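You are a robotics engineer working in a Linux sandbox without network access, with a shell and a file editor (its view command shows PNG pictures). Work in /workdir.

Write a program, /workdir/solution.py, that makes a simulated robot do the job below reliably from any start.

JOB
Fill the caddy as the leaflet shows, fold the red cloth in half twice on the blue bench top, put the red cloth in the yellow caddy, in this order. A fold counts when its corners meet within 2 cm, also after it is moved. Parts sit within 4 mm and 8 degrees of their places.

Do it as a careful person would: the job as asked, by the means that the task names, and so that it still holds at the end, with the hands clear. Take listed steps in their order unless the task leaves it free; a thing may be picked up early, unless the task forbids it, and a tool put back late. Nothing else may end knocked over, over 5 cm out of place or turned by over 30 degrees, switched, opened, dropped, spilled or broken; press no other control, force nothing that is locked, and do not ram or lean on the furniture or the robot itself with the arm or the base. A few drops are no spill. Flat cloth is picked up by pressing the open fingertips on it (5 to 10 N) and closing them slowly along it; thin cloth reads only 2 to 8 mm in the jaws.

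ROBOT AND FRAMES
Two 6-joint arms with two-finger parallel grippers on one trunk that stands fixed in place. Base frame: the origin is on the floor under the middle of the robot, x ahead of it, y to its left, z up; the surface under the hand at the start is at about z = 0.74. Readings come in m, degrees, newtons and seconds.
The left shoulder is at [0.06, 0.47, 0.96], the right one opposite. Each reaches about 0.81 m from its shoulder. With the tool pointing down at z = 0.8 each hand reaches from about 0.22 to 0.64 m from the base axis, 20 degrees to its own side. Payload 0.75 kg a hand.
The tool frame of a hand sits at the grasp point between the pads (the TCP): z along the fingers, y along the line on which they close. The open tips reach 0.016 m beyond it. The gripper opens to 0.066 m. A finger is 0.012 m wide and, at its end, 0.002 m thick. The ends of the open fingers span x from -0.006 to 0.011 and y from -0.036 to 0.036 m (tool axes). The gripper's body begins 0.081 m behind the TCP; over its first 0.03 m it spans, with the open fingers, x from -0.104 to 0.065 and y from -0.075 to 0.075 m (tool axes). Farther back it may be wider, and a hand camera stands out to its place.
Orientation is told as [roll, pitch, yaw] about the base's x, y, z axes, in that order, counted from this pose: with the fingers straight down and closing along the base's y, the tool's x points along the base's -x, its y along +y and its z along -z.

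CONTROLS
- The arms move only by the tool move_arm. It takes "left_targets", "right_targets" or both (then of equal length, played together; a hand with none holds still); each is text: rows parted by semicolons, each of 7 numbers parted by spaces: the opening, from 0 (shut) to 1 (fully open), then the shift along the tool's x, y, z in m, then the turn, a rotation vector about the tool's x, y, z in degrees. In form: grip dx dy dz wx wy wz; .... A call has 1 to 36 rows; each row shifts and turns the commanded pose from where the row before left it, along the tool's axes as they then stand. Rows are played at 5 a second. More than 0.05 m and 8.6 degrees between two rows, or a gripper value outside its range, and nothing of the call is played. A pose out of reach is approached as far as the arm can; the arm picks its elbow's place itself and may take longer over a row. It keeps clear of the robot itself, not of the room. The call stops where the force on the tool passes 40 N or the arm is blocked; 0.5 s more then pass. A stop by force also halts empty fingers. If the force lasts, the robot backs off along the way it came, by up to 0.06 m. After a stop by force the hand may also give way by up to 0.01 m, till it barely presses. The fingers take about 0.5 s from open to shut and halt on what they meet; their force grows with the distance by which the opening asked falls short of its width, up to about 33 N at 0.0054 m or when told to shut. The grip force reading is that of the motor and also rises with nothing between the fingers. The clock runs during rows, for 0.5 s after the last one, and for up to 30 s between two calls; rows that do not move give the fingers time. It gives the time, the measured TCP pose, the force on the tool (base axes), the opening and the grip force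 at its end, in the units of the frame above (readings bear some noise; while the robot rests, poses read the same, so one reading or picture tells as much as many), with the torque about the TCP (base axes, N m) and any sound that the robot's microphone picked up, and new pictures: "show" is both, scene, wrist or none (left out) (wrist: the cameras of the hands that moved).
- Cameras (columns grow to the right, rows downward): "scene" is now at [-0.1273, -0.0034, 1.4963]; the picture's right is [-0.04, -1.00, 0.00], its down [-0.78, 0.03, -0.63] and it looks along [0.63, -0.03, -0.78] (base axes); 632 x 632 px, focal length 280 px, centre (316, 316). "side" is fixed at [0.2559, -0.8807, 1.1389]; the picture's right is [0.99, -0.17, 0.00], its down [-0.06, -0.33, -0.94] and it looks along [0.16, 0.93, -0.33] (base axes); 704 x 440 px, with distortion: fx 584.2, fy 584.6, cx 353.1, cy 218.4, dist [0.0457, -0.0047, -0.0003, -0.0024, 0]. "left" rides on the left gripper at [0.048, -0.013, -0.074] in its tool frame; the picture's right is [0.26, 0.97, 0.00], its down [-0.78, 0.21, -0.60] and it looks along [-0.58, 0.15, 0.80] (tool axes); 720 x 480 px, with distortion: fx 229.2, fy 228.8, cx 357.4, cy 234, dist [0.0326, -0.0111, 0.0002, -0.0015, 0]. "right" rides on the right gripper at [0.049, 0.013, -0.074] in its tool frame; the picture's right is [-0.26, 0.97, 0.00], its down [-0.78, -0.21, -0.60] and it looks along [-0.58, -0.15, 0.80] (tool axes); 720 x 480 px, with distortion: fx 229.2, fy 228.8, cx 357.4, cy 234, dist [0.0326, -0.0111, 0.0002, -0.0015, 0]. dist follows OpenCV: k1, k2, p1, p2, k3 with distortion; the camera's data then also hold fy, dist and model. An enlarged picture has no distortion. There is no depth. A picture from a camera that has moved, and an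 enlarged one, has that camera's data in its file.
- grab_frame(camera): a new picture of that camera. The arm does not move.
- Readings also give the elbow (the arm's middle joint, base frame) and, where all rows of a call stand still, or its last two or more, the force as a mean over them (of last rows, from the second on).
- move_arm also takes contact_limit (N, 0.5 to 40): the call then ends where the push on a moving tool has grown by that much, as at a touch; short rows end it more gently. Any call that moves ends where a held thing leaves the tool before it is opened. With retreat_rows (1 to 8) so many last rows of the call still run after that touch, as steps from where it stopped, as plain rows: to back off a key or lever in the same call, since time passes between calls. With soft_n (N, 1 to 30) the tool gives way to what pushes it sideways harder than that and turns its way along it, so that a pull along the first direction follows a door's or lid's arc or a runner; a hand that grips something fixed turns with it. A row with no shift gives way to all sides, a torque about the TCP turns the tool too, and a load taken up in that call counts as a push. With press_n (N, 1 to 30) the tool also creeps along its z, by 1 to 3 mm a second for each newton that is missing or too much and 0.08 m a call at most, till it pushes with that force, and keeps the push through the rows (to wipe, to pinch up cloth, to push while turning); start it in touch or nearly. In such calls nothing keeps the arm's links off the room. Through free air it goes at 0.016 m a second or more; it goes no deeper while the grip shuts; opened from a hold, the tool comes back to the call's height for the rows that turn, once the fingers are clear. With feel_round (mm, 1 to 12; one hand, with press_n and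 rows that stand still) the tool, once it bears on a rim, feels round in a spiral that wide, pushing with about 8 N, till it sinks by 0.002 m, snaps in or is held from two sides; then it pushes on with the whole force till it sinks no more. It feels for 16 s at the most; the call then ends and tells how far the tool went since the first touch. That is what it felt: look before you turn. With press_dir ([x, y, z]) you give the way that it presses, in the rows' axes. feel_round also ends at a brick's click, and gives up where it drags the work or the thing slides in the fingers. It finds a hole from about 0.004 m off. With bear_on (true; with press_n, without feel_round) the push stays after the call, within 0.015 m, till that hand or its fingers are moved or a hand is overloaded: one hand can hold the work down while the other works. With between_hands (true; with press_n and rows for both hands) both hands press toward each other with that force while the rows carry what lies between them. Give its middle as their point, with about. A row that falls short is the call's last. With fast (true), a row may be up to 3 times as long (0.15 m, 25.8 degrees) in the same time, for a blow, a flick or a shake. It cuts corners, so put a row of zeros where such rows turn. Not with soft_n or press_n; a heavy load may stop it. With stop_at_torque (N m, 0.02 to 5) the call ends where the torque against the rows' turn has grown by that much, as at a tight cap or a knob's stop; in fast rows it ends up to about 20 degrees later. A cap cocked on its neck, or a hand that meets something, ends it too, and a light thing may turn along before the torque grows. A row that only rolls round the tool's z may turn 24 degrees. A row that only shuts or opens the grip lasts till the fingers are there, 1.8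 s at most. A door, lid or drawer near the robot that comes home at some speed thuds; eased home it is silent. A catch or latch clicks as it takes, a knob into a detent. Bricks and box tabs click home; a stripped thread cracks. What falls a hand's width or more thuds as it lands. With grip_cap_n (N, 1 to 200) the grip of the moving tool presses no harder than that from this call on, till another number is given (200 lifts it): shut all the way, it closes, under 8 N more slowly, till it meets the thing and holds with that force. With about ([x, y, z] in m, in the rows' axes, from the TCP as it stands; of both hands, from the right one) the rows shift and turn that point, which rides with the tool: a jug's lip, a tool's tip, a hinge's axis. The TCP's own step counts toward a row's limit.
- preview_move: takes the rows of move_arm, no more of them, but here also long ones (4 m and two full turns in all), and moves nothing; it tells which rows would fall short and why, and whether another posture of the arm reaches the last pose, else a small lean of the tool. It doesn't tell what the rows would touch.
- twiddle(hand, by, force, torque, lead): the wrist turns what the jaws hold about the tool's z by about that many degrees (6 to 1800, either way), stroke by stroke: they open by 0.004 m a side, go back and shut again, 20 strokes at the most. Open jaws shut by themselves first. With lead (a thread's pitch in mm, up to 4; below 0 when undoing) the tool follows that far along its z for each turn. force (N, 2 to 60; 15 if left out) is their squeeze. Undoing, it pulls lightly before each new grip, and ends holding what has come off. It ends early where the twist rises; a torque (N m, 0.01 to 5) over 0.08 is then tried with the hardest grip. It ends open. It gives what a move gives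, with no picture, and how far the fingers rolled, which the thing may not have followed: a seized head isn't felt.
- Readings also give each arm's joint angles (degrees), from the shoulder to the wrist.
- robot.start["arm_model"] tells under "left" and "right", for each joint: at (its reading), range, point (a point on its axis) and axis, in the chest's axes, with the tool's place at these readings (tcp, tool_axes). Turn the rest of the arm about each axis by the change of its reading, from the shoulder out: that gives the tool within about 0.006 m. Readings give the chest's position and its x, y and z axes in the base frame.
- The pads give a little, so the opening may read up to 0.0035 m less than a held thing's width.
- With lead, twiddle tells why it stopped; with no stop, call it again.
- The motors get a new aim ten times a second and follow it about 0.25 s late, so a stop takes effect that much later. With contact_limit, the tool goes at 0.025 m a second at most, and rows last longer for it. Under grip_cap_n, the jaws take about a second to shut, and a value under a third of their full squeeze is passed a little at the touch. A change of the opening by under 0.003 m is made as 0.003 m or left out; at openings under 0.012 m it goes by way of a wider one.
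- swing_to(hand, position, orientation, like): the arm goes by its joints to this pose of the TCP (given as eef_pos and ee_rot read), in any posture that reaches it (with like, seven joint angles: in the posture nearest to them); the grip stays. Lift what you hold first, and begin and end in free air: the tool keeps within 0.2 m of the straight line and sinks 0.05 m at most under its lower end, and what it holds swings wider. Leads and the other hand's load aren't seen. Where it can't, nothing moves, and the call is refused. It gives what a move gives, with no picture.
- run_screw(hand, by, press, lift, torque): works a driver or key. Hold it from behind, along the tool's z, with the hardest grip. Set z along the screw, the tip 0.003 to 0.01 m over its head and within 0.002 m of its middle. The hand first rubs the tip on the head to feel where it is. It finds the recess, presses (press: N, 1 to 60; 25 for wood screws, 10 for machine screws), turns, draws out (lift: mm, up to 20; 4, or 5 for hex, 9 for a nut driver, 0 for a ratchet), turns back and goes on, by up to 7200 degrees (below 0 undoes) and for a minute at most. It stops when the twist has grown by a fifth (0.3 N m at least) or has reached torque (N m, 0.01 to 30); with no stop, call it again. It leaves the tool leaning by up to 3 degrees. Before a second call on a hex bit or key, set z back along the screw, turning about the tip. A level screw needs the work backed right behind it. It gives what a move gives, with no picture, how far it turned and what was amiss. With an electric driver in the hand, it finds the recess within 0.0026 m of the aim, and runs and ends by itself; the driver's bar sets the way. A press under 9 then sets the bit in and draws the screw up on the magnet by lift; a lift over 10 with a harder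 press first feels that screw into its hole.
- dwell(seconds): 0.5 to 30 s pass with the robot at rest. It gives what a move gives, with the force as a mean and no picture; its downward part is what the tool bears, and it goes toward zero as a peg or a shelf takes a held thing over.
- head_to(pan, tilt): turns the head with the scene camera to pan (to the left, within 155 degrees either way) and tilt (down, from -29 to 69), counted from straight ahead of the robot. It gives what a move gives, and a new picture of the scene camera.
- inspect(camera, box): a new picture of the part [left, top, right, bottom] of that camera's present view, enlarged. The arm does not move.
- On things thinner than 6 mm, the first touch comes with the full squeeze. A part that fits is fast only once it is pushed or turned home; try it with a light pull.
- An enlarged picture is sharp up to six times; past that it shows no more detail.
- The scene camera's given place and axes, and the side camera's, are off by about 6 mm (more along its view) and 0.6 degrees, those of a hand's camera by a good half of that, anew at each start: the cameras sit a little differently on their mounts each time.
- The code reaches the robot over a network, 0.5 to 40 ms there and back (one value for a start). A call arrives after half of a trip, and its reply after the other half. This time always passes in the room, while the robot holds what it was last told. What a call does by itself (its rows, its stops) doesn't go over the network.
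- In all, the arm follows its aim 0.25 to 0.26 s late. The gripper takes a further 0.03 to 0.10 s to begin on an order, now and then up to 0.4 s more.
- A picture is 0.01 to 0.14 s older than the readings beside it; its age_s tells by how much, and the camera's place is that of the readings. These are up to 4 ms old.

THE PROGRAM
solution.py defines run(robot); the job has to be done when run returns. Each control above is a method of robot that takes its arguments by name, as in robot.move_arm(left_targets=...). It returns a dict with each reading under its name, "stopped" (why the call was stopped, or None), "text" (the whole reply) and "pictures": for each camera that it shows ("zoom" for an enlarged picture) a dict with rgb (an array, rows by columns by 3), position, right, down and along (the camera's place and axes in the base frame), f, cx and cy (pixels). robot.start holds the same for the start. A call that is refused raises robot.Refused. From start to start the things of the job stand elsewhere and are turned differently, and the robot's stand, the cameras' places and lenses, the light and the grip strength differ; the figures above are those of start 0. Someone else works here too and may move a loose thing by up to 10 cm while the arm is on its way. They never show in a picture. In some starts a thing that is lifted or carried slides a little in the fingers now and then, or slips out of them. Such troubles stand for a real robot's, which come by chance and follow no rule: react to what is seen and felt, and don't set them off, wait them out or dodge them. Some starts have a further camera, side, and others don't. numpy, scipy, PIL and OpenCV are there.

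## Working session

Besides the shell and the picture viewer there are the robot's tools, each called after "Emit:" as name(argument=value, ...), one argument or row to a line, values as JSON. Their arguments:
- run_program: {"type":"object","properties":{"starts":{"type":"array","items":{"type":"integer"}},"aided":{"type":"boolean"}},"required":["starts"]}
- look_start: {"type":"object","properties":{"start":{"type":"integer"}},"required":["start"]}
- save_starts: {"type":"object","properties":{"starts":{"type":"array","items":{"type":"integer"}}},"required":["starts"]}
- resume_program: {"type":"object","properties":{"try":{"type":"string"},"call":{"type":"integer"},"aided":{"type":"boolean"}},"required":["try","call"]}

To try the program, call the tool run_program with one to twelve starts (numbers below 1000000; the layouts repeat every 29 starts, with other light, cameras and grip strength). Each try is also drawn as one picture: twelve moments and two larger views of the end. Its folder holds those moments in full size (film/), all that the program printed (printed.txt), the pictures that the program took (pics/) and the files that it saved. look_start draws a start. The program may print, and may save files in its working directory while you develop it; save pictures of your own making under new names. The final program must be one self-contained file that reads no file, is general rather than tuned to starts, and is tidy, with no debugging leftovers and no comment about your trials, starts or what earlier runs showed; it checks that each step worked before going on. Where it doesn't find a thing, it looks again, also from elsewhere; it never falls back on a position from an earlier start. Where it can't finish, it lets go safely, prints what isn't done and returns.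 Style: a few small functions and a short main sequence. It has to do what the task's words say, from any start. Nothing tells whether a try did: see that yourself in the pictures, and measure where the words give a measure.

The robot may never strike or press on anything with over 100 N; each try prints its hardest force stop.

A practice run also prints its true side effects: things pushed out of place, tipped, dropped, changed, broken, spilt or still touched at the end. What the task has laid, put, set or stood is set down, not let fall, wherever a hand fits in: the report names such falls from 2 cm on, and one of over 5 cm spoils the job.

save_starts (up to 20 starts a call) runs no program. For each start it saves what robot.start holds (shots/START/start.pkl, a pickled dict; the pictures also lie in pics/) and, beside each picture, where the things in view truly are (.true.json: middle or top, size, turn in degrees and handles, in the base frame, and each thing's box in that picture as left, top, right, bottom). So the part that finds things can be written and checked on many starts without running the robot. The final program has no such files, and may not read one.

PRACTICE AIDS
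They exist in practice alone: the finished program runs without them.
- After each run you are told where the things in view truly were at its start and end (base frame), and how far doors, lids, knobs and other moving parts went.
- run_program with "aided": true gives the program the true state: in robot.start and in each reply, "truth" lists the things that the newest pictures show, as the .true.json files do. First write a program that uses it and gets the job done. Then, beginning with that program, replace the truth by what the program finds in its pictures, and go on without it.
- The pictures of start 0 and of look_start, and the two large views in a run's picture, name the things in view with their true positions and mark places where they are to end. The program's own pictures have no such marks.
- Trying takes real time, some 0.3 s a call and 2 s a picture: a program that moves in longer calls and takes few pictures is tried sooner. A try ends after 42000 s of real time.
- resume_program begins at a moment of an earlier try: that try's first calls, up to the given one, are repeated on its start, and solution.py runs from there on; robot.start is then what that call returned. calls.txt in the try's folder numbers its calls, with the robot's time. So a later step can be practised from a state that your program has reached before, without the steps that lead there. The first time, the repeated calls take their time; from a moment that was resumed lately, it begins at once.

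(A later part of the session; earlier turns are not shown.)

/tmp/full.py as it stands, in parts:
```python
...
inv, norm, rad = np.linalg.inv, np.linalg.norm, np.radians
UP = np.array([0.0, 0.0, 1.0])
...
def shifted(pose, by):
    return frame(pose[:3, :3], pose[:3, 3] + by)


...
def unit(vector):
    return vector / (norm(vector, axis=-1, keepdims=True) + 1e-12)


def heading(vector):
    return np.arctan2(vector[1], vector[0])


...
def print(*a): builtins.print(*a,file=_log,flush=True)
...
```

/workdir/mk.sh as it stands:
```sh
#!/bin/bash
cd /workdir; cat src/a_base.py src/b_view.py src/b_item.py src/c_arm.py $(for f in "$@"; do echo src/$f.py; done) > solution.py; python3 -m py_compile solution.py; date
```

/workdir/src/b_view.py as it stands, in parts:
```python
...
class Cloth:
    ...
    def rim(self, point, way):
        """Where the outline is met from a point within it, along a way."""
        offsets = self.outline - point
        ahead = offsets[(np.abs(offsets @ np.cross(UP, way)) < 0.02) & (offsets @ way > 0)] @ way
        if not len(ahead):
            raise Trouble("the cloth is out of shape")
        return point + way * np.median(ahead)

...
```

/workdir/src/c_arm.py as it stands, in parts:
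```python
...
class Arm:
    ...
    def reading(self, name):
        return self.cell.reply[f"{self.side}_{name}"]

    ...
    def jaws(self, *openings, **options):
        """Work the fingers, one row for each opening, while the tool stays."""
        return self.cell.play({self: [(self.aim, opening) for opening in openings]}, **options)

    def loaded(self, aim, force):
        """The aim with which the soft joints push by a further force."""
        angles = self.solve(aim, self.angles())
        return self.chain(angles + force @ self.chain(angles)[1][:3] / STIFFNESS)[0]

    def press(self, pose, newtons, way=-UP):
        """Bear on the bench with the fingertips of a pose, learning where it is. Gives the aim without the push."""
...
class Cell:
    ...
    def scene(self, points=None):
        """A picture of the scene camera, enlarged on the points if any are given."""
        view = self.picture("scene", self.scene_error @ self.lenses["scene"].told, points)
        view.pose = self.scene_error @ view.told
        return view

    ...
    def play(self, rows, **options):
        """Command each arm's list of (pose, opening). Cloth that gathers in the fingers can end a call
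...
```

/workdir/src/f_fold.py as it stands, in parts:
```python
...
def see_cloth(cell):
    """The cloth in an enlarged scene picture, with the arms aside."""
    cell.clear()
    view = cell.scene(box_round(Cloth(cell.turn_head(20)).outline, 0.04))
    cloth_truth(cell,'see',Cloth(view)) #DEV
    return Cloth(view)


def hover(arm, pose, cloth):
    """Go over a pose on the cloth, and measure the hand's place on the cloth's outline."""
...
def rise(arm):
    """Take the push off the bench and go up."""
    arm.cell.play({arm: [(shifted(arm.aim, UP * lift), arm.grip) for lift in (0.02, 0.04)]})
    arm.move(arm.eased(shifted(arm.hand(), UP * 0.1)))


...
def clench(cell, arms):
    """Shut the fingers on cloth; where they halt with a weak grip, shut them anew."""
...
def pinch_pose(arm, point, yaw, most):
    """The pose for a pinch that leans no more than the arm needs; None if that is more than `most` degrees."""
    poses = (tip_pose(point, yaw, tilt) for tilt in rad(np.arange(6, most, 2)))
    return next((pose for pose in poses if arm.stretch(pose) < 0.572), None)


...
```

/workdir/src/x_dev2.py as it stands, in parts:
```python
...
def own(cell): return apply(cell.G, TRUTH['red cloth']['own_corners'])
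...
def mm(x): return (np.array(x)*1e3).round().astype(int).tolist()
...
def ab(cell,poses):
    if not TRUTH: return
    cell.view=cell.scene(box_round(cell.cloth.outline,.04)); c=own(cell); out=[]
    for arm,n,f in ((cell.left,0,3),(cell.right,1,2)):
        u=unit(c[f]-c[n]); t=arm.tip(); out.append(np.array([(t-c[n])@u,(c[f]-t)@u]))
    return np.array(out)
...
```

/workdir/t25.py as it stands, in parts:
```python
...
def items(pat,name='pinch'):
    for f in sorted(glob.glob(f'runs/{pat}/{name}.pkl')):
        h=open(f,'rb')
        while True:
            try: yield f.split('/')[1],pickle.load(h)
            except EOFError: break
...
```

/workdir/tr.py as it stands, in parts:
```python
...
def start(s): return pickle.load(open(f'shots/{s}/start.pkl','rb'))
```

```bash
cd /workdir && for r in 083 084 085 086; do echo "== $r"; f=$(ls -d runs/${r}_* | head -1); grep -hE "^V\.update|^V\[|^def run|^OPT|^VAR" $f/solution.py | tail -3 | cut -c1-220; for d in runs/${r}_*; do grep -hE "^(Q|VAR|opt) " $d/log.txt | sed "s|^|${d#runs/*start} |" | cut -c1-120; done; done; sed -n '/^def middle_poses/,/^def pinched/p' $(ls -d runs/084_* | head -1)/solution.py
```

```text
== 083
def run(robot):
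12 Q | t6 -13 [19, 28] =-4 g26 | t30 -10 [18, 22] =-6 g22
12 Q | t6 -20 [13, 24] =-9 g26 | t30 -11 [16, 20] =-7 g22
12 Q | t6 -20 [14, 25] =-9 g26 | t30 -14 [15, 23] =-6 g22
12 Q | t6 -22 [9, 24] =-7 g26 | t30 -14 [14, 22] =-7 g22
12 Q | t6 -13 [15, 20] =-7 g22 | t30 -17 [36, 19] =-34 g26
12 Q | t6 -17 [5, 19] =-4 g26 | t30 -18 [10, 21] =-7 g22
12 Q | t6 -13 [17, 24] =-6 g26 | t30 -16 [11, 23] =-4 g22
12 Q | t6 -8 [14, 16] =-5 g26 | t30 -19 [34, 21] =-32 g26
14 Q | t6 5 [20, 20] =5 g23 | t10 -8 [16, 21] =-2 g20
14 Q | t6 -40 [17, 24] =-33 g33 | t8 2 [19, 18] =0 g23
15 Q | t6 -16 [17, 26] =-7 g26 | t6 -19 [15, 22] =-11 g22
15 Q | t6 -8 [17, 19] =-6 g26 | t6 -12 [18, 20] =-10 g26
16 Q | t6 6 [20, 23] =9 g21 | t22 -2 [16, 21] =2 g24
16 Q | t6 5 [16, 19] =8 g24 | t22 1 [16, 20] =5 g24
19 Q | t6 -3 [20, 22] =0 g26 | t6 -8 [17, 24] =-1 g21
19 Q | t6 -7 [19, 26] =0 g26 | t6 -11 [13, 22] =-2 g26
21 Q | t6 -4 [18, 22] =-1 g26 | t30 -1 [17, 22] =4 g22
21 Q | t6 -10 [13, 27] =5 g26 | t30 0 [18, 20] =1 g22
22 Q | t6 -7 [22, 27] =-2 g25 | t6 -9 [21, 21] =-9 g25
22 Q | t6 -15 [15, 25] =-5 g24 | t6 -9 [18, 19] =-8 g24
23 Q | t6 -14 [17, 25] =-5 g26 | t22 -23 [6, 17] =-11 g0
23 Q | t6 -19 [14, 21] =-11 g26 | t22 -31 [35, 37] =-30 g26
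28 Q | t6 11 [29, 19] =1 g26 | t10 -9 [11, 28] =8 g20
28 Q | t6 3 [12, 15] =6 g26 | t14 -3 [16, 17] =-2 g24
6 Q | t6 -1 [24, 23] =-2 g25 | t6 -1 [21, 21] =-1 g25
6 Q | t6 -2 [19, 20] =-1 g25 | t6 -4 [18, 20] =-1 g25
== 084
def run(robot):
12 Q | t6 -11 [18, 27] =-2 g26 | t16 -8 [19, 20] =-6 g26
16 Q | t6 9 [21, 20] =8 g24 | t22 -9 [46, 25] =-29 g24
19 Q | t6 -5 [18, 26] =2 g26 | t6 -5 [15, 24] =3 g23
21 Q | t6 -5 [45, 29] =-22 g22 | t6 -7 [17, 24] =0 g22
22 Q | t6 -10 [19, 26] =-3 g24 | t6 -7 [22, 20] =-9 g25
23 Q | t6 -19 [19, 24] =-14 g26 | t16 -22 [15, 31] =-6 g20
28 Q | t6 -3 [20, 24] =2 g26 | t6 4 [21, 18] =2 g26
6 Q | t6 2 [23, 21] =0 g25 | t6 0 [21, 19] =-2 g24
== 085
def run(robot):
12 Q | t6 -11 [20, 27] =-4 g26 | t6 -9 [19, 22] =-5 g26
16 Q | t6 3 [19, 22] =6 g24 | t6 -5 [15, 24] =4 g21
19 Q | t6 -10 [17, 23] =-3 g23 | t6 -14 [12, 37] =11 g21
21 Q | t6 2 [18, 23] =6 g26 | t6 -1 [19, 22] =1 g26
22 Q | t6 -18 [17, 28] =-6 g23 | t6 -5 [23, 22] =-6 g25
23 Q | t6 -11 [18, 26] =-3 g26 | t6 -20 [12, 26] =-6 g0
23 Q | t6 -13 [14, 18] =-9 g26 | t6 -26 [33, 33] =-26 g26
28 Q | t6 -2 [20, 23] =1 g26 | t6 0 [18, 21] =3 g26
6 Q | t6 1 [23, 22] =0 g25 | t6 -4 [18, 19] =-2 g24
== 086
def run(robot):
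35 Q | t6 4 [19, 23] =8 g24 | t6 -7 [22, 22] =-7 g24
41 Q | t6 9 [22, 20] =7 g26 | t6 1 [20, 23] =4 g26
43 Q | t6 7 [12, -11] =-15 g0 | t6 -12 [21, 30] =-3 g20
44 Q | t6 -6 [19, 21] =-4 g24 | t6 -10 [13, 32] =9 g20
45 Q | t6 10 [17, 26] =19 g24 | t6 3 [20, 20] =4 g24
48 Q | t6 -4 [23, 23] =-4 g25 | t6 -3 [16, 23] =3 g25
51 Q | t6 6 [26, 15] =-6 g22 | t6 -16 [16, 24] =-7 g20
57 Q | t6 -4 [23, 24] =-3 g25 | t6 -14 [18, 23] =-9 g25
def middle_poses(cell, cloth):
    """For each hand, its pose for a pinch at its end of the cloth's middle line; None if out of reach."""
    poses = {}
    for arm, near, far, side in ((cell.left, 0, 3, 1), (cell.right, 1, 2, -1)):
        outward = cloth.leftward * side
        point = cloth.corners[far] + unit(cloth.corners[near] - cloth.corners[far]) * (cloth.depth / 2 + V['off'])
        point = cloth.rim(point - outward * 0.03, outward) - outward * 0.019 - UP * 0.001
        poses[arm] = pinch_pose(arm, point, heading(-outward))
    return poses


def nip(cell, poses):
    """Press the open fingertips on the cloth and close them slowly along it."""
    light = {}
    for arm, pose in poses.items():
        arm.jaws(0.7)
        light[arm] = arm.press(pose, 8)
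        print('press',arm.side[0],mm(arm.touched[:3,3]-pose[:3,3]),mm(arm.hand()[:3,3]-pose[:3,3])) #DEV
    A=ab(cell,poses) #DEV
    cell.play({arm: [(shifted(arm.aim, -UP * 0.0002 * (i % 2)), x) for i, x in enumerate(np.linspace(0.635, 0.18, 8))]
               for arm in poses})
    cell.play({arm: [(light[arm], 0.18), (shifted(light[arm], UP * 0.0005), 0.18)] for arm in poses})
    clench(cell, poses)
    pinch_note(cell,poses,A) #DEV


def smooth(cell):
    """Undo the pinch: the fingers open along the cloth, pressing it flat."""
    cell.play({arm: [(shifted(arm.loaded(arm.aim, -UP * 6), UP * 0.0002 * (i % 2)), x)
                     for i, x in enumerate(np.linspace(0, 0.85, 12))] for arm in cell.arms})
    for arm in cell.arms:
        rise(arm)


def pinch_middle(cell):
    """Pinch the cloth up at both ends of its middle line. Gives the cloth as it lay, and the poses of the hands."""
    for attempt in range(8):
        cloth = see_cloth(cell)
        poses = middle_poses(cell, cloth)
        if any(pose is None for pose in poses.values()):
            draw_near(cell, cloth)
            continue
        for arm, pose in poses.items():
            hover(arm, pose, cloth)
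        cell.cloth=cloth #DEV
        nip(cell, poses)
        if min(arm.reading("finger_gap") for arm in poses) >= 0.0017 and attempt>=V['skip']:
            return cloth, poses
        smooth(cell)
    raise Trouble("the fingers don't get hold of the cloth's middle")


def first_fold(cell):
    """Lift the cloth by its middle line, so that it hangs in two halves, and lay it down toward the robot."""
    cloth, poses = pinch_middle(cell)
    left, right = ((pose @ TIP)[:3, 3] for pose in poses.values())
    start = frame(turn(UP * heading(np.cross(left - right, UP))), (left + right) / 2)
    half = cloth.depth / 2
    hang, goal = half - CREASE, frame(origin=fold_place(cell, cloth) - EX * (half / 2 - CREASE))
    drag = hang + 0.03

    def go(*stops):
        cell.move({arm: [arm.eased(line @ nudge([-x, 0, z, 0, -rad(roll), 0]) @ inv(start) @ poses[arm])
                         for line, x, z, roll in stops] for arm in poses}, step=0.02)

    top = shifted(goal, EX * drag)
    go((start, 0, 0.02, 0), (start, 0, half / 2, 0), (blend(start, top, 0.1), 0, half, 0),
       *((blend(start, top, share), 0, half + 0.02, 0) for share in (0.25, 0.5, 0.75, 1)))
    cloth_truth(cell,'up',pic=True) #DEV
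    go(*((goal, -drag * (1 - share), height, 15 * share) for share, height in
         ((0, hang + 0.005), (0.25, hang - 0.02), (0.45, hang * 0.68), (0.65, hang * 0.44), (0.85, hang * 0.2), (1, 0.008))))
    cell.play({arm: [(arm.aim, 0.25), (arm.aim, 0.45)] for arm in poses})
    go((goal, 0.04, 0.012, 15), (goal, 0.045, 0.04, 15), (goal, 0.04, 0.13, 15))


# ---------------------------------------------------------------- gripping the cloth at the bench's edge

def turn_cloth(cell):
    """Turn the twice folded cloth round on the spot, so that its open corner becomes the near left one."""
    cloth = see_cloth(cell)
    middle = cloth.middle + UP * 0.003
    slide(cell.left, cloth, tip_pose(middle, heading(cloth.leftward)),
          *(tip_pose((0.42, *middle[1:]), yaw) for yaw in (0, -np.pi / 2)))


def slide_out(cell, left, right, x):
    """Slide the folded cloth till its left side hangs over the bench's left edge, and its middle is at x.

    left and right are the corners of its open side. What hangs over droops, so it is measured from the right one.
    Gives the cloth, a frame at that left corner, and the length of the side.
    """
    cloth = see_cloth(cell)
    length = (cloth.corner(left) - cloth.corner(right)) @ cloth.leftward
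    for _ in range(4):
        way = cloth.near_line()
        corner = on_bench(cloth.corner(right) + way * length, heading(way) - np.pi / 2)
        across = apply(inv(corner), cloth.middle)[0]
        xs = cloth.middle[0] + np.outer([-1, 1], cloth.depth / 2 + np.arange(0.015, 0.04, 0.002)).ravel()
        cell.brink = find_brink(cloth.view if corner[1, 3] > cell.brink - 0.02 else cell.scene(), xs,
                                np.arange(corner[1, 3] - 0.09, 1.1, 0.001))
        goal = on_bench((x - across, cell.brink + OVERHANG))
        print('edge',round(cell.brink,3),(gap(goal,corner)*U).round(1)[[0,1,5]],round(length,3)); inF(cell,'edge',corner) #DEV
        if np.all(np.abs(gap(goal, corner)[[0, 1, 5]]) < (0.02, 0.005, rad(4))):
            return cloth, corner, length
        touch = tip_pose((across, -OVERHANG - 0.03, 0.003), -np.pi / 2)
        slide(cell.left, cloth, corner @ touch, goal @ touch)
        cloth = see_cloth(cell)
    raise Trouble("the cloth doesn't slide to the bench's edge")


def take_by_faces(arm, cloth, shut, outward):
    """Grip all the overhanging layers from above and below. The lower finger comes in from `outward`,
    and rises to the fingertips of the pose `shut` as the jaws close."""
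    def opened(back, height, opening):
        return shifted(shut, outward * back + UP * height + shut[:3, 1] * np.sign(shut[2, 1]) * opening / 2)

    hover(arm, opened(1, -0.026, 0.066), cloth)
    arm.move(arm.eased(opened(1, -0.026, 0.066)), step=0.02)
    arm.move(opened(0, -0.026, 0.066), step=0.015)
    arm.settle(opened(0, -0.026, 0.066))
    say(arm,'under',opened(0, -0.026, 0.066)) #DEV
    heights, openings = np.linspace((-0.026, 0.066), (0.002, 0.016), 9)[1:].T
    aims = arm.aims([opened(0, height, opening) for height, opening in zip(heights, openings)])
    arm.cell.play({arm: list(zip(aims, openings / 0.066))})
    arm.jaws(0)
    clench(arm.cell, [arm])
    say(arm,'shut',opened(0,.002,.016)); cloth_truth(arm.cell,'shut',pic=True); intool(arm) #DEV


# ---------------------------------------------------------------- the second fold

def second_fold(cell):
    """Take the left end of the once folded cloth by its faces and lay it over on the right end."""
    arm, (cloth, strip, length) = cell.left, slide_out(cell, 3, 2, 0.375)
    half = length / 2
    arm_length = half - V['tab']

    def over(across, height, roll, drift=np.zeros(3)):
        point = (-V['gx'], -half - across * arm_length, height * arm_length)
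        return arm.eased(shifted(strip @ tip_pose(point, 0, 0, rad(roll)), drift))

    hover(arm, over(1, 0, 45), cloth)
    landing = arm.errors
    take_by_faces(arm, cloth, over(-1, 0, -45), strip[:3, 1] * 0.035)
    if arm.reading("finger_gap") < 0.0018:
        raise Trouble("the fingers haven't got both layers of the cloth")
    arm.move(over(-0.97, 0.08, -45), over(-0.88, 0.22, -45), over(-0.6, 0.55, -26), over(-0.3, 0.8, -12), over(0, 0.92, 0), step=0.02)
    print('switch',(gap(arm.hand(),arm.hand(None,landing))*U).round(1)); inF(cell,'apex',strip,1) #DEV
    arm.errors = landing
    arm.move(over(0.3, 0.8, 18), over(0.55, 0.57, 36), over(0.75, 0.38, 45), step=0.02)
    drift = cloth.corner(1, cell.scene(box_round(cloth.corners[1:2], 0.05))) - cloth.corner(1)
    print('drift',mm(drift),round(half*2,3)); inF(cell,'mid',strip) #DEV
    drift = drift + strip[:3, :3] @ [V['ex'], V['ey'], 0]
    arm.move(over(0.96, 0.16, 45, drift), over(1, 0.09, 45, drift), step=0.015)
    arm.settle(over(1, 0.09, 45, drift), 0.002, 2)
    say(arm,'laid',over(1,.09,45,drift)); inF(cell,'laid',strip,1); intool(arm) #DEV
    slip_out(arm, -strip[:3, 1])
    arm.park(); inF(cell,'fold2',strip,1) #DEV


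# ---------------------------------------------------------------- putting the cloth in the caddy

def lay_in(cell):
    """Lift the folded cloth by its open corner, let it hang, and lay it out in the caddy's bay."""
    arm, (cloth, packet, width) = cell.left, slide_out(cell, 0, 1, 0.42)
    size = np.array([cloth.depth, -width, 0])
    take_by_faces(arm, cloth, packet @ tip_pose((0.03, -0.024, 0), rad(45), 0, -rad(45)), packet[:3, :3] @ along(rad(160)) * 0.055)
    if arm.reading("finger_gap") < 0.003:
        raise Trouble("the fingers haven't got all the layers of the cloth")
    held = inv(packet) @ arm.hand() @ TIP
    way, length = unit((size - held[:3, 3]) * [1, 1, 0]), norm((size - held[:3, 3])[:2]) - 0.008

    def over(corner, onward, height, lean):
        axes = turn(np.cross(way, UP) * rad(lean)) @ held[:3, :3]
        return arm.eased(corner @ frame(axes, held[:3, 3] * [1, 1, 0] + (way * onward + UP * height) * length) @ inv(TIP))

    arm.move(*(over(packet, *stop) for stop in ((0, 0.05, 0), (0.085, 0.25, 0), (0.25, 0.55, -5), (0.47, 0.8, -10),
                                                 (0.68, 0.97, -15), (0.76, 1.2, -17))), step=0.02)
    cloth_truth(cell,'hang',pic=True); intool(arm) #DEV
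    survey(cell)
    place = cell.caddy @ frame(origin=np.array([-0.028, 0, FLOOR]) - size / 2)
    if V.get('bench'): place=on_bench((.4,.16))@frame(origin=-size/2) #DEV
    arm.move(shifted(over(packet, 0.76, 1.55, -17), -EY * 0.1), over(place, 0.3, 1.55, -17), over(place, 0.8, 1.45, -17),
             over(place, 0.82, 1.1, -17))
    cloth_truth(cell,'over',pic=True,F=place) #DEV
    arm.move(*(over(place, onward, height, -17) for onward, height in
               ((0.8, 0.98), (0.72, 0.9), (0.55, 0.72), (0.33, 0.5), (0.13, 0.27), (0, 0.07))), step=0.015)
    say(arm,'laid',over(place,0,.07,-17)); cloth_truth(cell,'laid',pic=True,F=place) #DEV
    slip_out(arm, -place[:3, :3] @ way)
    arm.park(); cloth_truth(cell,'in',pic=True,F=place) #DEV


import pickle
np.set_printoptions(precision=3,suppress=True,linewidth=170)
TRUTH={}
import builtins
_log=open('log.txt','w')
def print(*a): builtins.print(*a,file=_log,flush=True)
_call=Cell.call
def _note(r):
    for t in r.get('truth') or []: TRUTH[t['name']+('T' if 'top' in t else '')]=t
def _spy(self,control,**a):
    r=_call(self,control,**a); _note(r)
    if r.get('stopped'): print('STOP',r['time_s'],r['stopped'])
    extra=[l for l in r['text'].split('\n') if not l.startswith(('left_','right_','time_s','chest','head pan','truth','left joints','right joints','stopped','stops so')) and l.strip()]
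    if extra and control in ('move_arm','swing_to'): print('TEXT',r.get('time_s'),' | '.join(extra)[:260])
    return r
Cell.call=_spy
U=np.repeat([1e3,57.3],3)
TAB=np.array([[0.455, -0.2, 0.384, 0.258], [0.51, -0.227, 0.398, 0.266], [0.509, -0.284, 0.399, 0.239], [0.534, -0.249, 0.385, 0.236], [0.44, -0.045, 0.404, 0.432], [0.511, -0.257, 0.401, 0.272], [0.56, -0.494, 0.455, 0.02], [0.455, -0.35, 0.384, 0.06], [0.557, -0.21, 0.459, 0.298], [0.496, -0.358, 0.41, 0.104], [0.455, -0.2, 0.41, 0.204], [0.471, -0.299, 0.384, 0.208], [0.474, -0.45, 0.415, 0.072], [0.505, -0.15, 0.447, 0.284], [0.455, -0.3, 0.387, 0.146], [0.487, -0.394, 0.405, 0.165], [0.507, -0.344, 0.383, 0.118], [0.455, -0.2, 0.415, 0.232], [0.51, -0.259, 0.407, 0.264], [0.481, -0.324, 0.418, 0.088], [0.539, -0.256, 0.397, 0.171], [0.447, -0.406, 0.377, 0.079], [0.526, -0.317, 0.388, 0.114], [0.48, -0.354, 0.385, 0.134], [0.483, -0.216, 0.386, 0.219], [0.455, -0.2, 0.403, 0.221], [0.473, -0.22, 0.414, 0.266], [0.488, -0.237, 0.413, 0.227], [0.565, -0.34, 0.419, 0.154]])
def layout():
    return int(np.argmin(norm(TAB-[*TRUTH['yellow caddy']['centre'][:2],*TRUTH['red cloth']['centre'][:2]],axis=1)))
def say(arm,tag='',goal=None):
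    H=arm.hand()
    print(tag,arm.side[0],'t',arm.cell.reply['time_s'],H[:3,3],'' if goal is None else (gap(goal,H)*U).round(1),'F',arm.reading('force'),'gap',arm.reading('finger_gap'),arm.reading('gripper_force'))
def to_scene(cell):
    t=TRUTH['yellow caddy']; return cell.caddy@inv(frame(turn(UP*rad(t['yaw'])),(*t['centre'][:2],BENCH)))
def cloth_old(cell,tag='',pic=True):
    if not hasattr(cell,'cbox'):
        m=np.array(TRUTH['red cloth']['centre']); cell.cbox=m+np.array([[-.2,.25,0],[.2,-.25,0],[.2,.25,.12],[-.2,-.25,0]])
    if pic: cell.scene(cell.cbox)
    t=TRUTH['red cloth']; c=apply(cell.G,t['own_corners'])
    print(tag,'cloth',(c-[0,0,.74]).__mul__(1000).round().astype(int).tolist(),t['top_z'],t.get('lies_open')); return c

def guarded(f):
    def run(robot):
        try: f(robot)
        except Exception:
            import traceback; print(traceback.format_exc()[-700:])
    return run
N={'purple':'purple capped bottle','blue':'blue capped bottle','green':'green capped bottle','red':'red capped bottle','spirit':'small spirit bottle','thermometer':'thermometer case','marker':'black labelling marker'}
D=[]
def keep(tag,v,arm,part,**more):
    D.append(dict(tag=tag,k=part.name,rgb=cv2.imencode('.png',v.rgb.astype(np.uint8))[1],pose=v.pose,focal=v.focal,centre=v.centre,dist=v.dist,hand=arm.hand(),truth=dict(TRUTH.get(N[part.name],{})),caddy=arm.cell.caddy,**more))
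    pickle.dump(D[-1],open('d.pkl','ab'))
def err(cell,part,pose):
    t=TRUTH.get(N[part.name])
    if not t: return ''
    return ((apply(pose,UP*part.height/2)-apply(cell.G,t['centre']))*1e3).round(1),round((np.degrees(heading(pose[:,0])-heading(cell.G[:,0]))-t['yaw']+90+180)%360-180),t['tilt']
def again(robot):
    """pop the next queued experiment and rebuild the cell of its try"""
    import os,types
    jobs=eval(open('/workdir/queue.txt').read())
    here=np.array(robot.start['left_joint angles']); t=robot.start['time_s']
    for i,(name,kw) in enumerate(jobs):
        if not any(abs(float(l.split()[1])-t)<.11 and 'swing_to' in l for l in open(f'/workdir/runs/{name}/calls.txt') if l[0].isdigit()): continue
        try: os.close(os.open(f'/workdir/q/{i}',os.O_CREAT|os.O_EXCL)); break
        except FileExistsError: pass
    print('JOB',i,name,kw)
    cell=Cell(types.SimpleNamespace(start=pickle.load(open(f"/workdir/shots/{name.split('start')[1]}/start.pkl",'rb')))); cell.robot,cell.reply=robot,robot.start
    s=pickle.load(open(f"/workdir/runs/{kw.pop('state',name)}/{kw.pop('file','state')}.pkl","rb")); cell.caddy,cell.G,cell.scene_error=s['caddy'],s['G'],s['se']
    for a,e in zip(cell.arms,s['errors']): a.errors,a.doubt,a.aim,a.leaning=e; a.grip=.45
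    cell.lenses['scene']=View(cell.call('head_to',pan=s.get('pan',0),tilt=50)['pictures']['scene'])
    return cell,kw
V=dict(off=.0035,tilt=6,most=41,skip=0,tab=.024,gx=.06,ex=.004,ey=0)
def own(cell): return apply(cell.G, TRUTH['red cloth']['own_corners'])
def spread(c): return int(round(1e3*max(norm(a-b) for a in c for b in c)))
def mm(x): return (np.array(x)*1e3).round().astype(int).tolist()
def cloth_truth(cell,tag,seen=None,pic=False,F=None):
    if not TRUTH: return
    if pic:
        m=apply(cell.G,TRUTH['red cloth']['centre']); t=cell.left.tip(); m=(m+t)/2 if t[2]<1.06 else m; m[2]=.8; cell.scene(m+np.array([[-.15,.25,-.06],[.15,-.25,0],[.15,.2,.14],[-.15,-.25,-.06]]))
    c=own(cell); t=TRUTH['red cloth']
    print('C',tag,cell.reply['time_s'],mm(c[0]-[0,0,BENCH]),'rel',mm(c[1:]-c[0]),'S',spread(c),'pairs',spread(c[[0,3]]),spread(c[[1,2]]),t['top_z'],t['lies_open'],
      '' if F is None else ('inF',mm(apply(inv(F),c)[:,:2].mean(0)),mm(apply(inv(F),apply(cell.G,t['corners']))[:,:2])))
    if seen is not None: print('  seen',mm((seen.corners-apply(cell.G,t['corners'])[[np.argmin(norm(apply(cell.G,t['corners'])-k,axis=1)) for k in seen.corners]])[:,:2]),'box-own',mm((seen.corner(0)-c[0])[:2]),mm((seen.corner(1)-c[1])[:2]),'size',mm([seen.depth,seen.width]),round(np.degrees(heading(seen.ahead))))
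def intool(arm):
    if TRUTH: print('  tool',mm(apply(inv(arm.hand()@TIP),own(arm.cell))),arm.reading('finger_gap'),arm.reading('gripper_force'))
def caddy_truth(cell,pose):
    if not TRUTH: return
    t=TRUTH['yellow caddyT']; T=cell.G@frame(turn(UP*rad(t['yaw'])),(*t['top'][:2],BENCH))@frame(origin=(.028,0,0))
    print('caddy',T[:2,3],t['yaw'],'off plan',(gap(pose,T)*U).round()[[0,1,5]],'seen',(gap(T,cell.caddy)*U).round()[[0,1,5]],[np.r_[e[0][:2],e[1]].round().astype(int).tolist() for p in PARTS for e in [err(cell,p,seat(T,p))] if e])
def begin(robot,arms=(0,1)):
    cell=Cell(robot); _note(robot.start); k=layout(); survey(cell); cell.G=to_scene(cell)
    for i in arms: calibrate(cell.arms[i]); cell.arms[i].park()
    return cell,k
def save(cell,name='state'): pickle.dump(dict(errors=[(a.errors,a.doubt,a.aim,a.leaning) for a in cell.arms],caddy=cell.caddy,G=cell.G,se=cell.scene_error,pan=round(cell.reply['head pan, tilt'][0]/10)*10),open(name+'.pkl','wb'))
def start_no(robot):
    import glob
    for f in glob.glob('/workdir/shots/*/start.pkl'):
        s=pickle.load(open(f,'rb'))
        if s['left_joint angles']==robot.start['left_joint angles'] and np.allclose(s['pictures']['scene']['position'],robot.start['pictures']['scene']['position'],atol=1e-5): return int(f.split('/')[-2])
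    return -1
def inF(cell,tag,F,pic=False):
    if not TRUTH: return
    if pic: cell.scene(apply(F,[[-.18,.03,0],[.05,-.42,0],[.05,.03,.2],[-.18,-.42,0]]))
    c=apply(inv(F),own(cell)); print('F',tag,mm(c[[0,3,1,2]]),'d',mm((c[[0,3]].mean(0)-c[[1,2]].mean(0))[:2]),'S',spread(c),cell.left.reading('finger_gap'))
def ab(cell,poses):
    if not TRUTH: return
    cell.view=cell.scene(box_round(cell.cloth.outline,.04)); c=own(cell); out=[]
    for arm,n,f in ((cell.left,0,3),(cell.right,1,2)):
        u=unit(c[f]-c[n]); t=arm.tip(); out.append(np.array([(t-c[n])@u,(c[f]-t)@u]))
    return np.array(out)
def pack(v): return dict(rgb=cv2.imencode('.png',v.rgb.astype(np.uint8))[1],pose=v.pose,focal=v.focal,centre=v.centre,dist=v.dist)
def pinch_note(cell,poses,A):
    if not TRUTH: return
    C=ab(cell,poses)
    print('Q',*[f"| t{np.degrees(np.arccos(-poses[a][2,2])):.0f} {mm(A[i,0]-A[i,1])} {mm(A[i]-C[i])} ={mm(C[i,0]-C[i,1])} g{a.reading('finger_gap')*1e4:.0f}" for i,a in enumerate(poses)])
    pickle.dump(dict(before=pack(cell.cloth.view),after=pack(cell.view),tips=[a.tip() for a in poses],own=own(cell),A=A,C=C,gaps=[a.reading('finger_gap') for a in poses]),open('pinch.pkl','ab'))
@guarded
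def run(robot):
    cell,k=begin(robot); V['bench']=1
    V.update({12:dict(tilt=16),16:dict(tilt=22),23:dict(tilt=16)}.get(k,{})); print(k,V)
    first_fold(cell); see_cloth(cell); save(cell)
    second_fold(cell); see_cloth(cell); save(cell,'state2')
    turn_cloth(cell); lay_in(cell)
```

```bash
cd /workdir && cat > src/j3.py <<'EOF'
# pinch window
def fill(cell): pass
SETS=[(.7,.019),(.85,.019),(.85,.010),(.7,.010),(1,.019),(.85,.031)]
def sides(cell):
    c=own(cell); return mm([norm(c[0]-c[3]),norm(c[1]-c[2])])
def spread_out(cell,arms,start,end):
    cell.play({arm: [(shifted(arm.loaded(arm.aim, -UP * 6), UP * 0.0002 * (i % 2)), x) for i, x in enumerate(np.linspace(start, end, 12))] for arm in arms})
    for arm in arms: rise(arm)
def fold(cell):
    rng=np.random.default_rng(int(abs(cell.robot.start['pictures']['scene']['position'][0])*1e6))
    order=rng.permutation(6)
    for i in order:
        cloth=see_cloth(cell); op,inset=SETS[i]; before=sides(cell)
        if max(before)<290: break
        poses={}; rs=[]
        for arm,near,far,side in ((cell.left,0,3,1),(cell.right,1,2,-1)):
            outward=cloth.leftward*side; way=unit(cloth.corners[near]-cloth.corners[far])
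            p=(cloth.corners[near]+cloth.corners[far])/2-outward*.025
            p=(cloth.rim(p,way)+cloth.rim(p,-way))/2
            r=rng.choice([.006,.006,-.005]); rs.append(r)
            p=p-way*side*r
            p=cloth.rim(p-outward*.005,outward)-outward*inset-UP*.001
            poses[arm]=pinch_pose(arm,p,heading(-outward),33)
        if any(p is None for p in poses.values()): print('reach'); break
        for arm,pose in poses.items(): hover(arm,pose,cloth)
        cell.cloth=cloth; light={}
        for arm,pose in poses.items():
            arm.jaws(op,grip_cap_n=200); light[arm]=arm.press(pose,8)
        A=ab(cell,poses); n=int(round((op-.18)/.065))
        cell.play({arm: [(shifted(arm.aim, -UP * 0.0002 * (i % 2)), x) for i, x in enumerate(np.linspace(op-.065, 0.18, n))] for arm in poses})
        cell.play({arm: [(light[arm], 0.18), (shifted(light[arm], UP * 0.0005), 0.18)] for arm in poses})
        clench(cell, poses); C=ab(cell,poses)
        for j,a in enumerate(poses):
            print('W',op,mm(inset),mm(rs[j]),a.side[0],f't{np.degrees(np.arccos(-poses[a][2,2])):.0f}',before[j],*mm(A[j]-C[j]),f"g{a.reading('finger_gap')*1e4:.0f}")
        spread_out(cell,cell.arms,0,1)
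        cell.scene(); s=sides(cell); again=[a for a,x in zip(cell.arms,s) if x<292]
        if again:
            for arm in again: arm.jaws(.4); arm.cell.play({arm:[(arm.press(poses[arm],4),.4)]})
            spread_out(cell,again,.4,1); cell.scene()
        print('S',mm(C.sum(1)),s,sides(cell))
    raise KeyError('END')
EOF
./mk.sh d_fill e_haul f_fold x_dev x_dev2 g_main j3
```

```text
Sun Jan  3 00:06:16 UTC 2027
```

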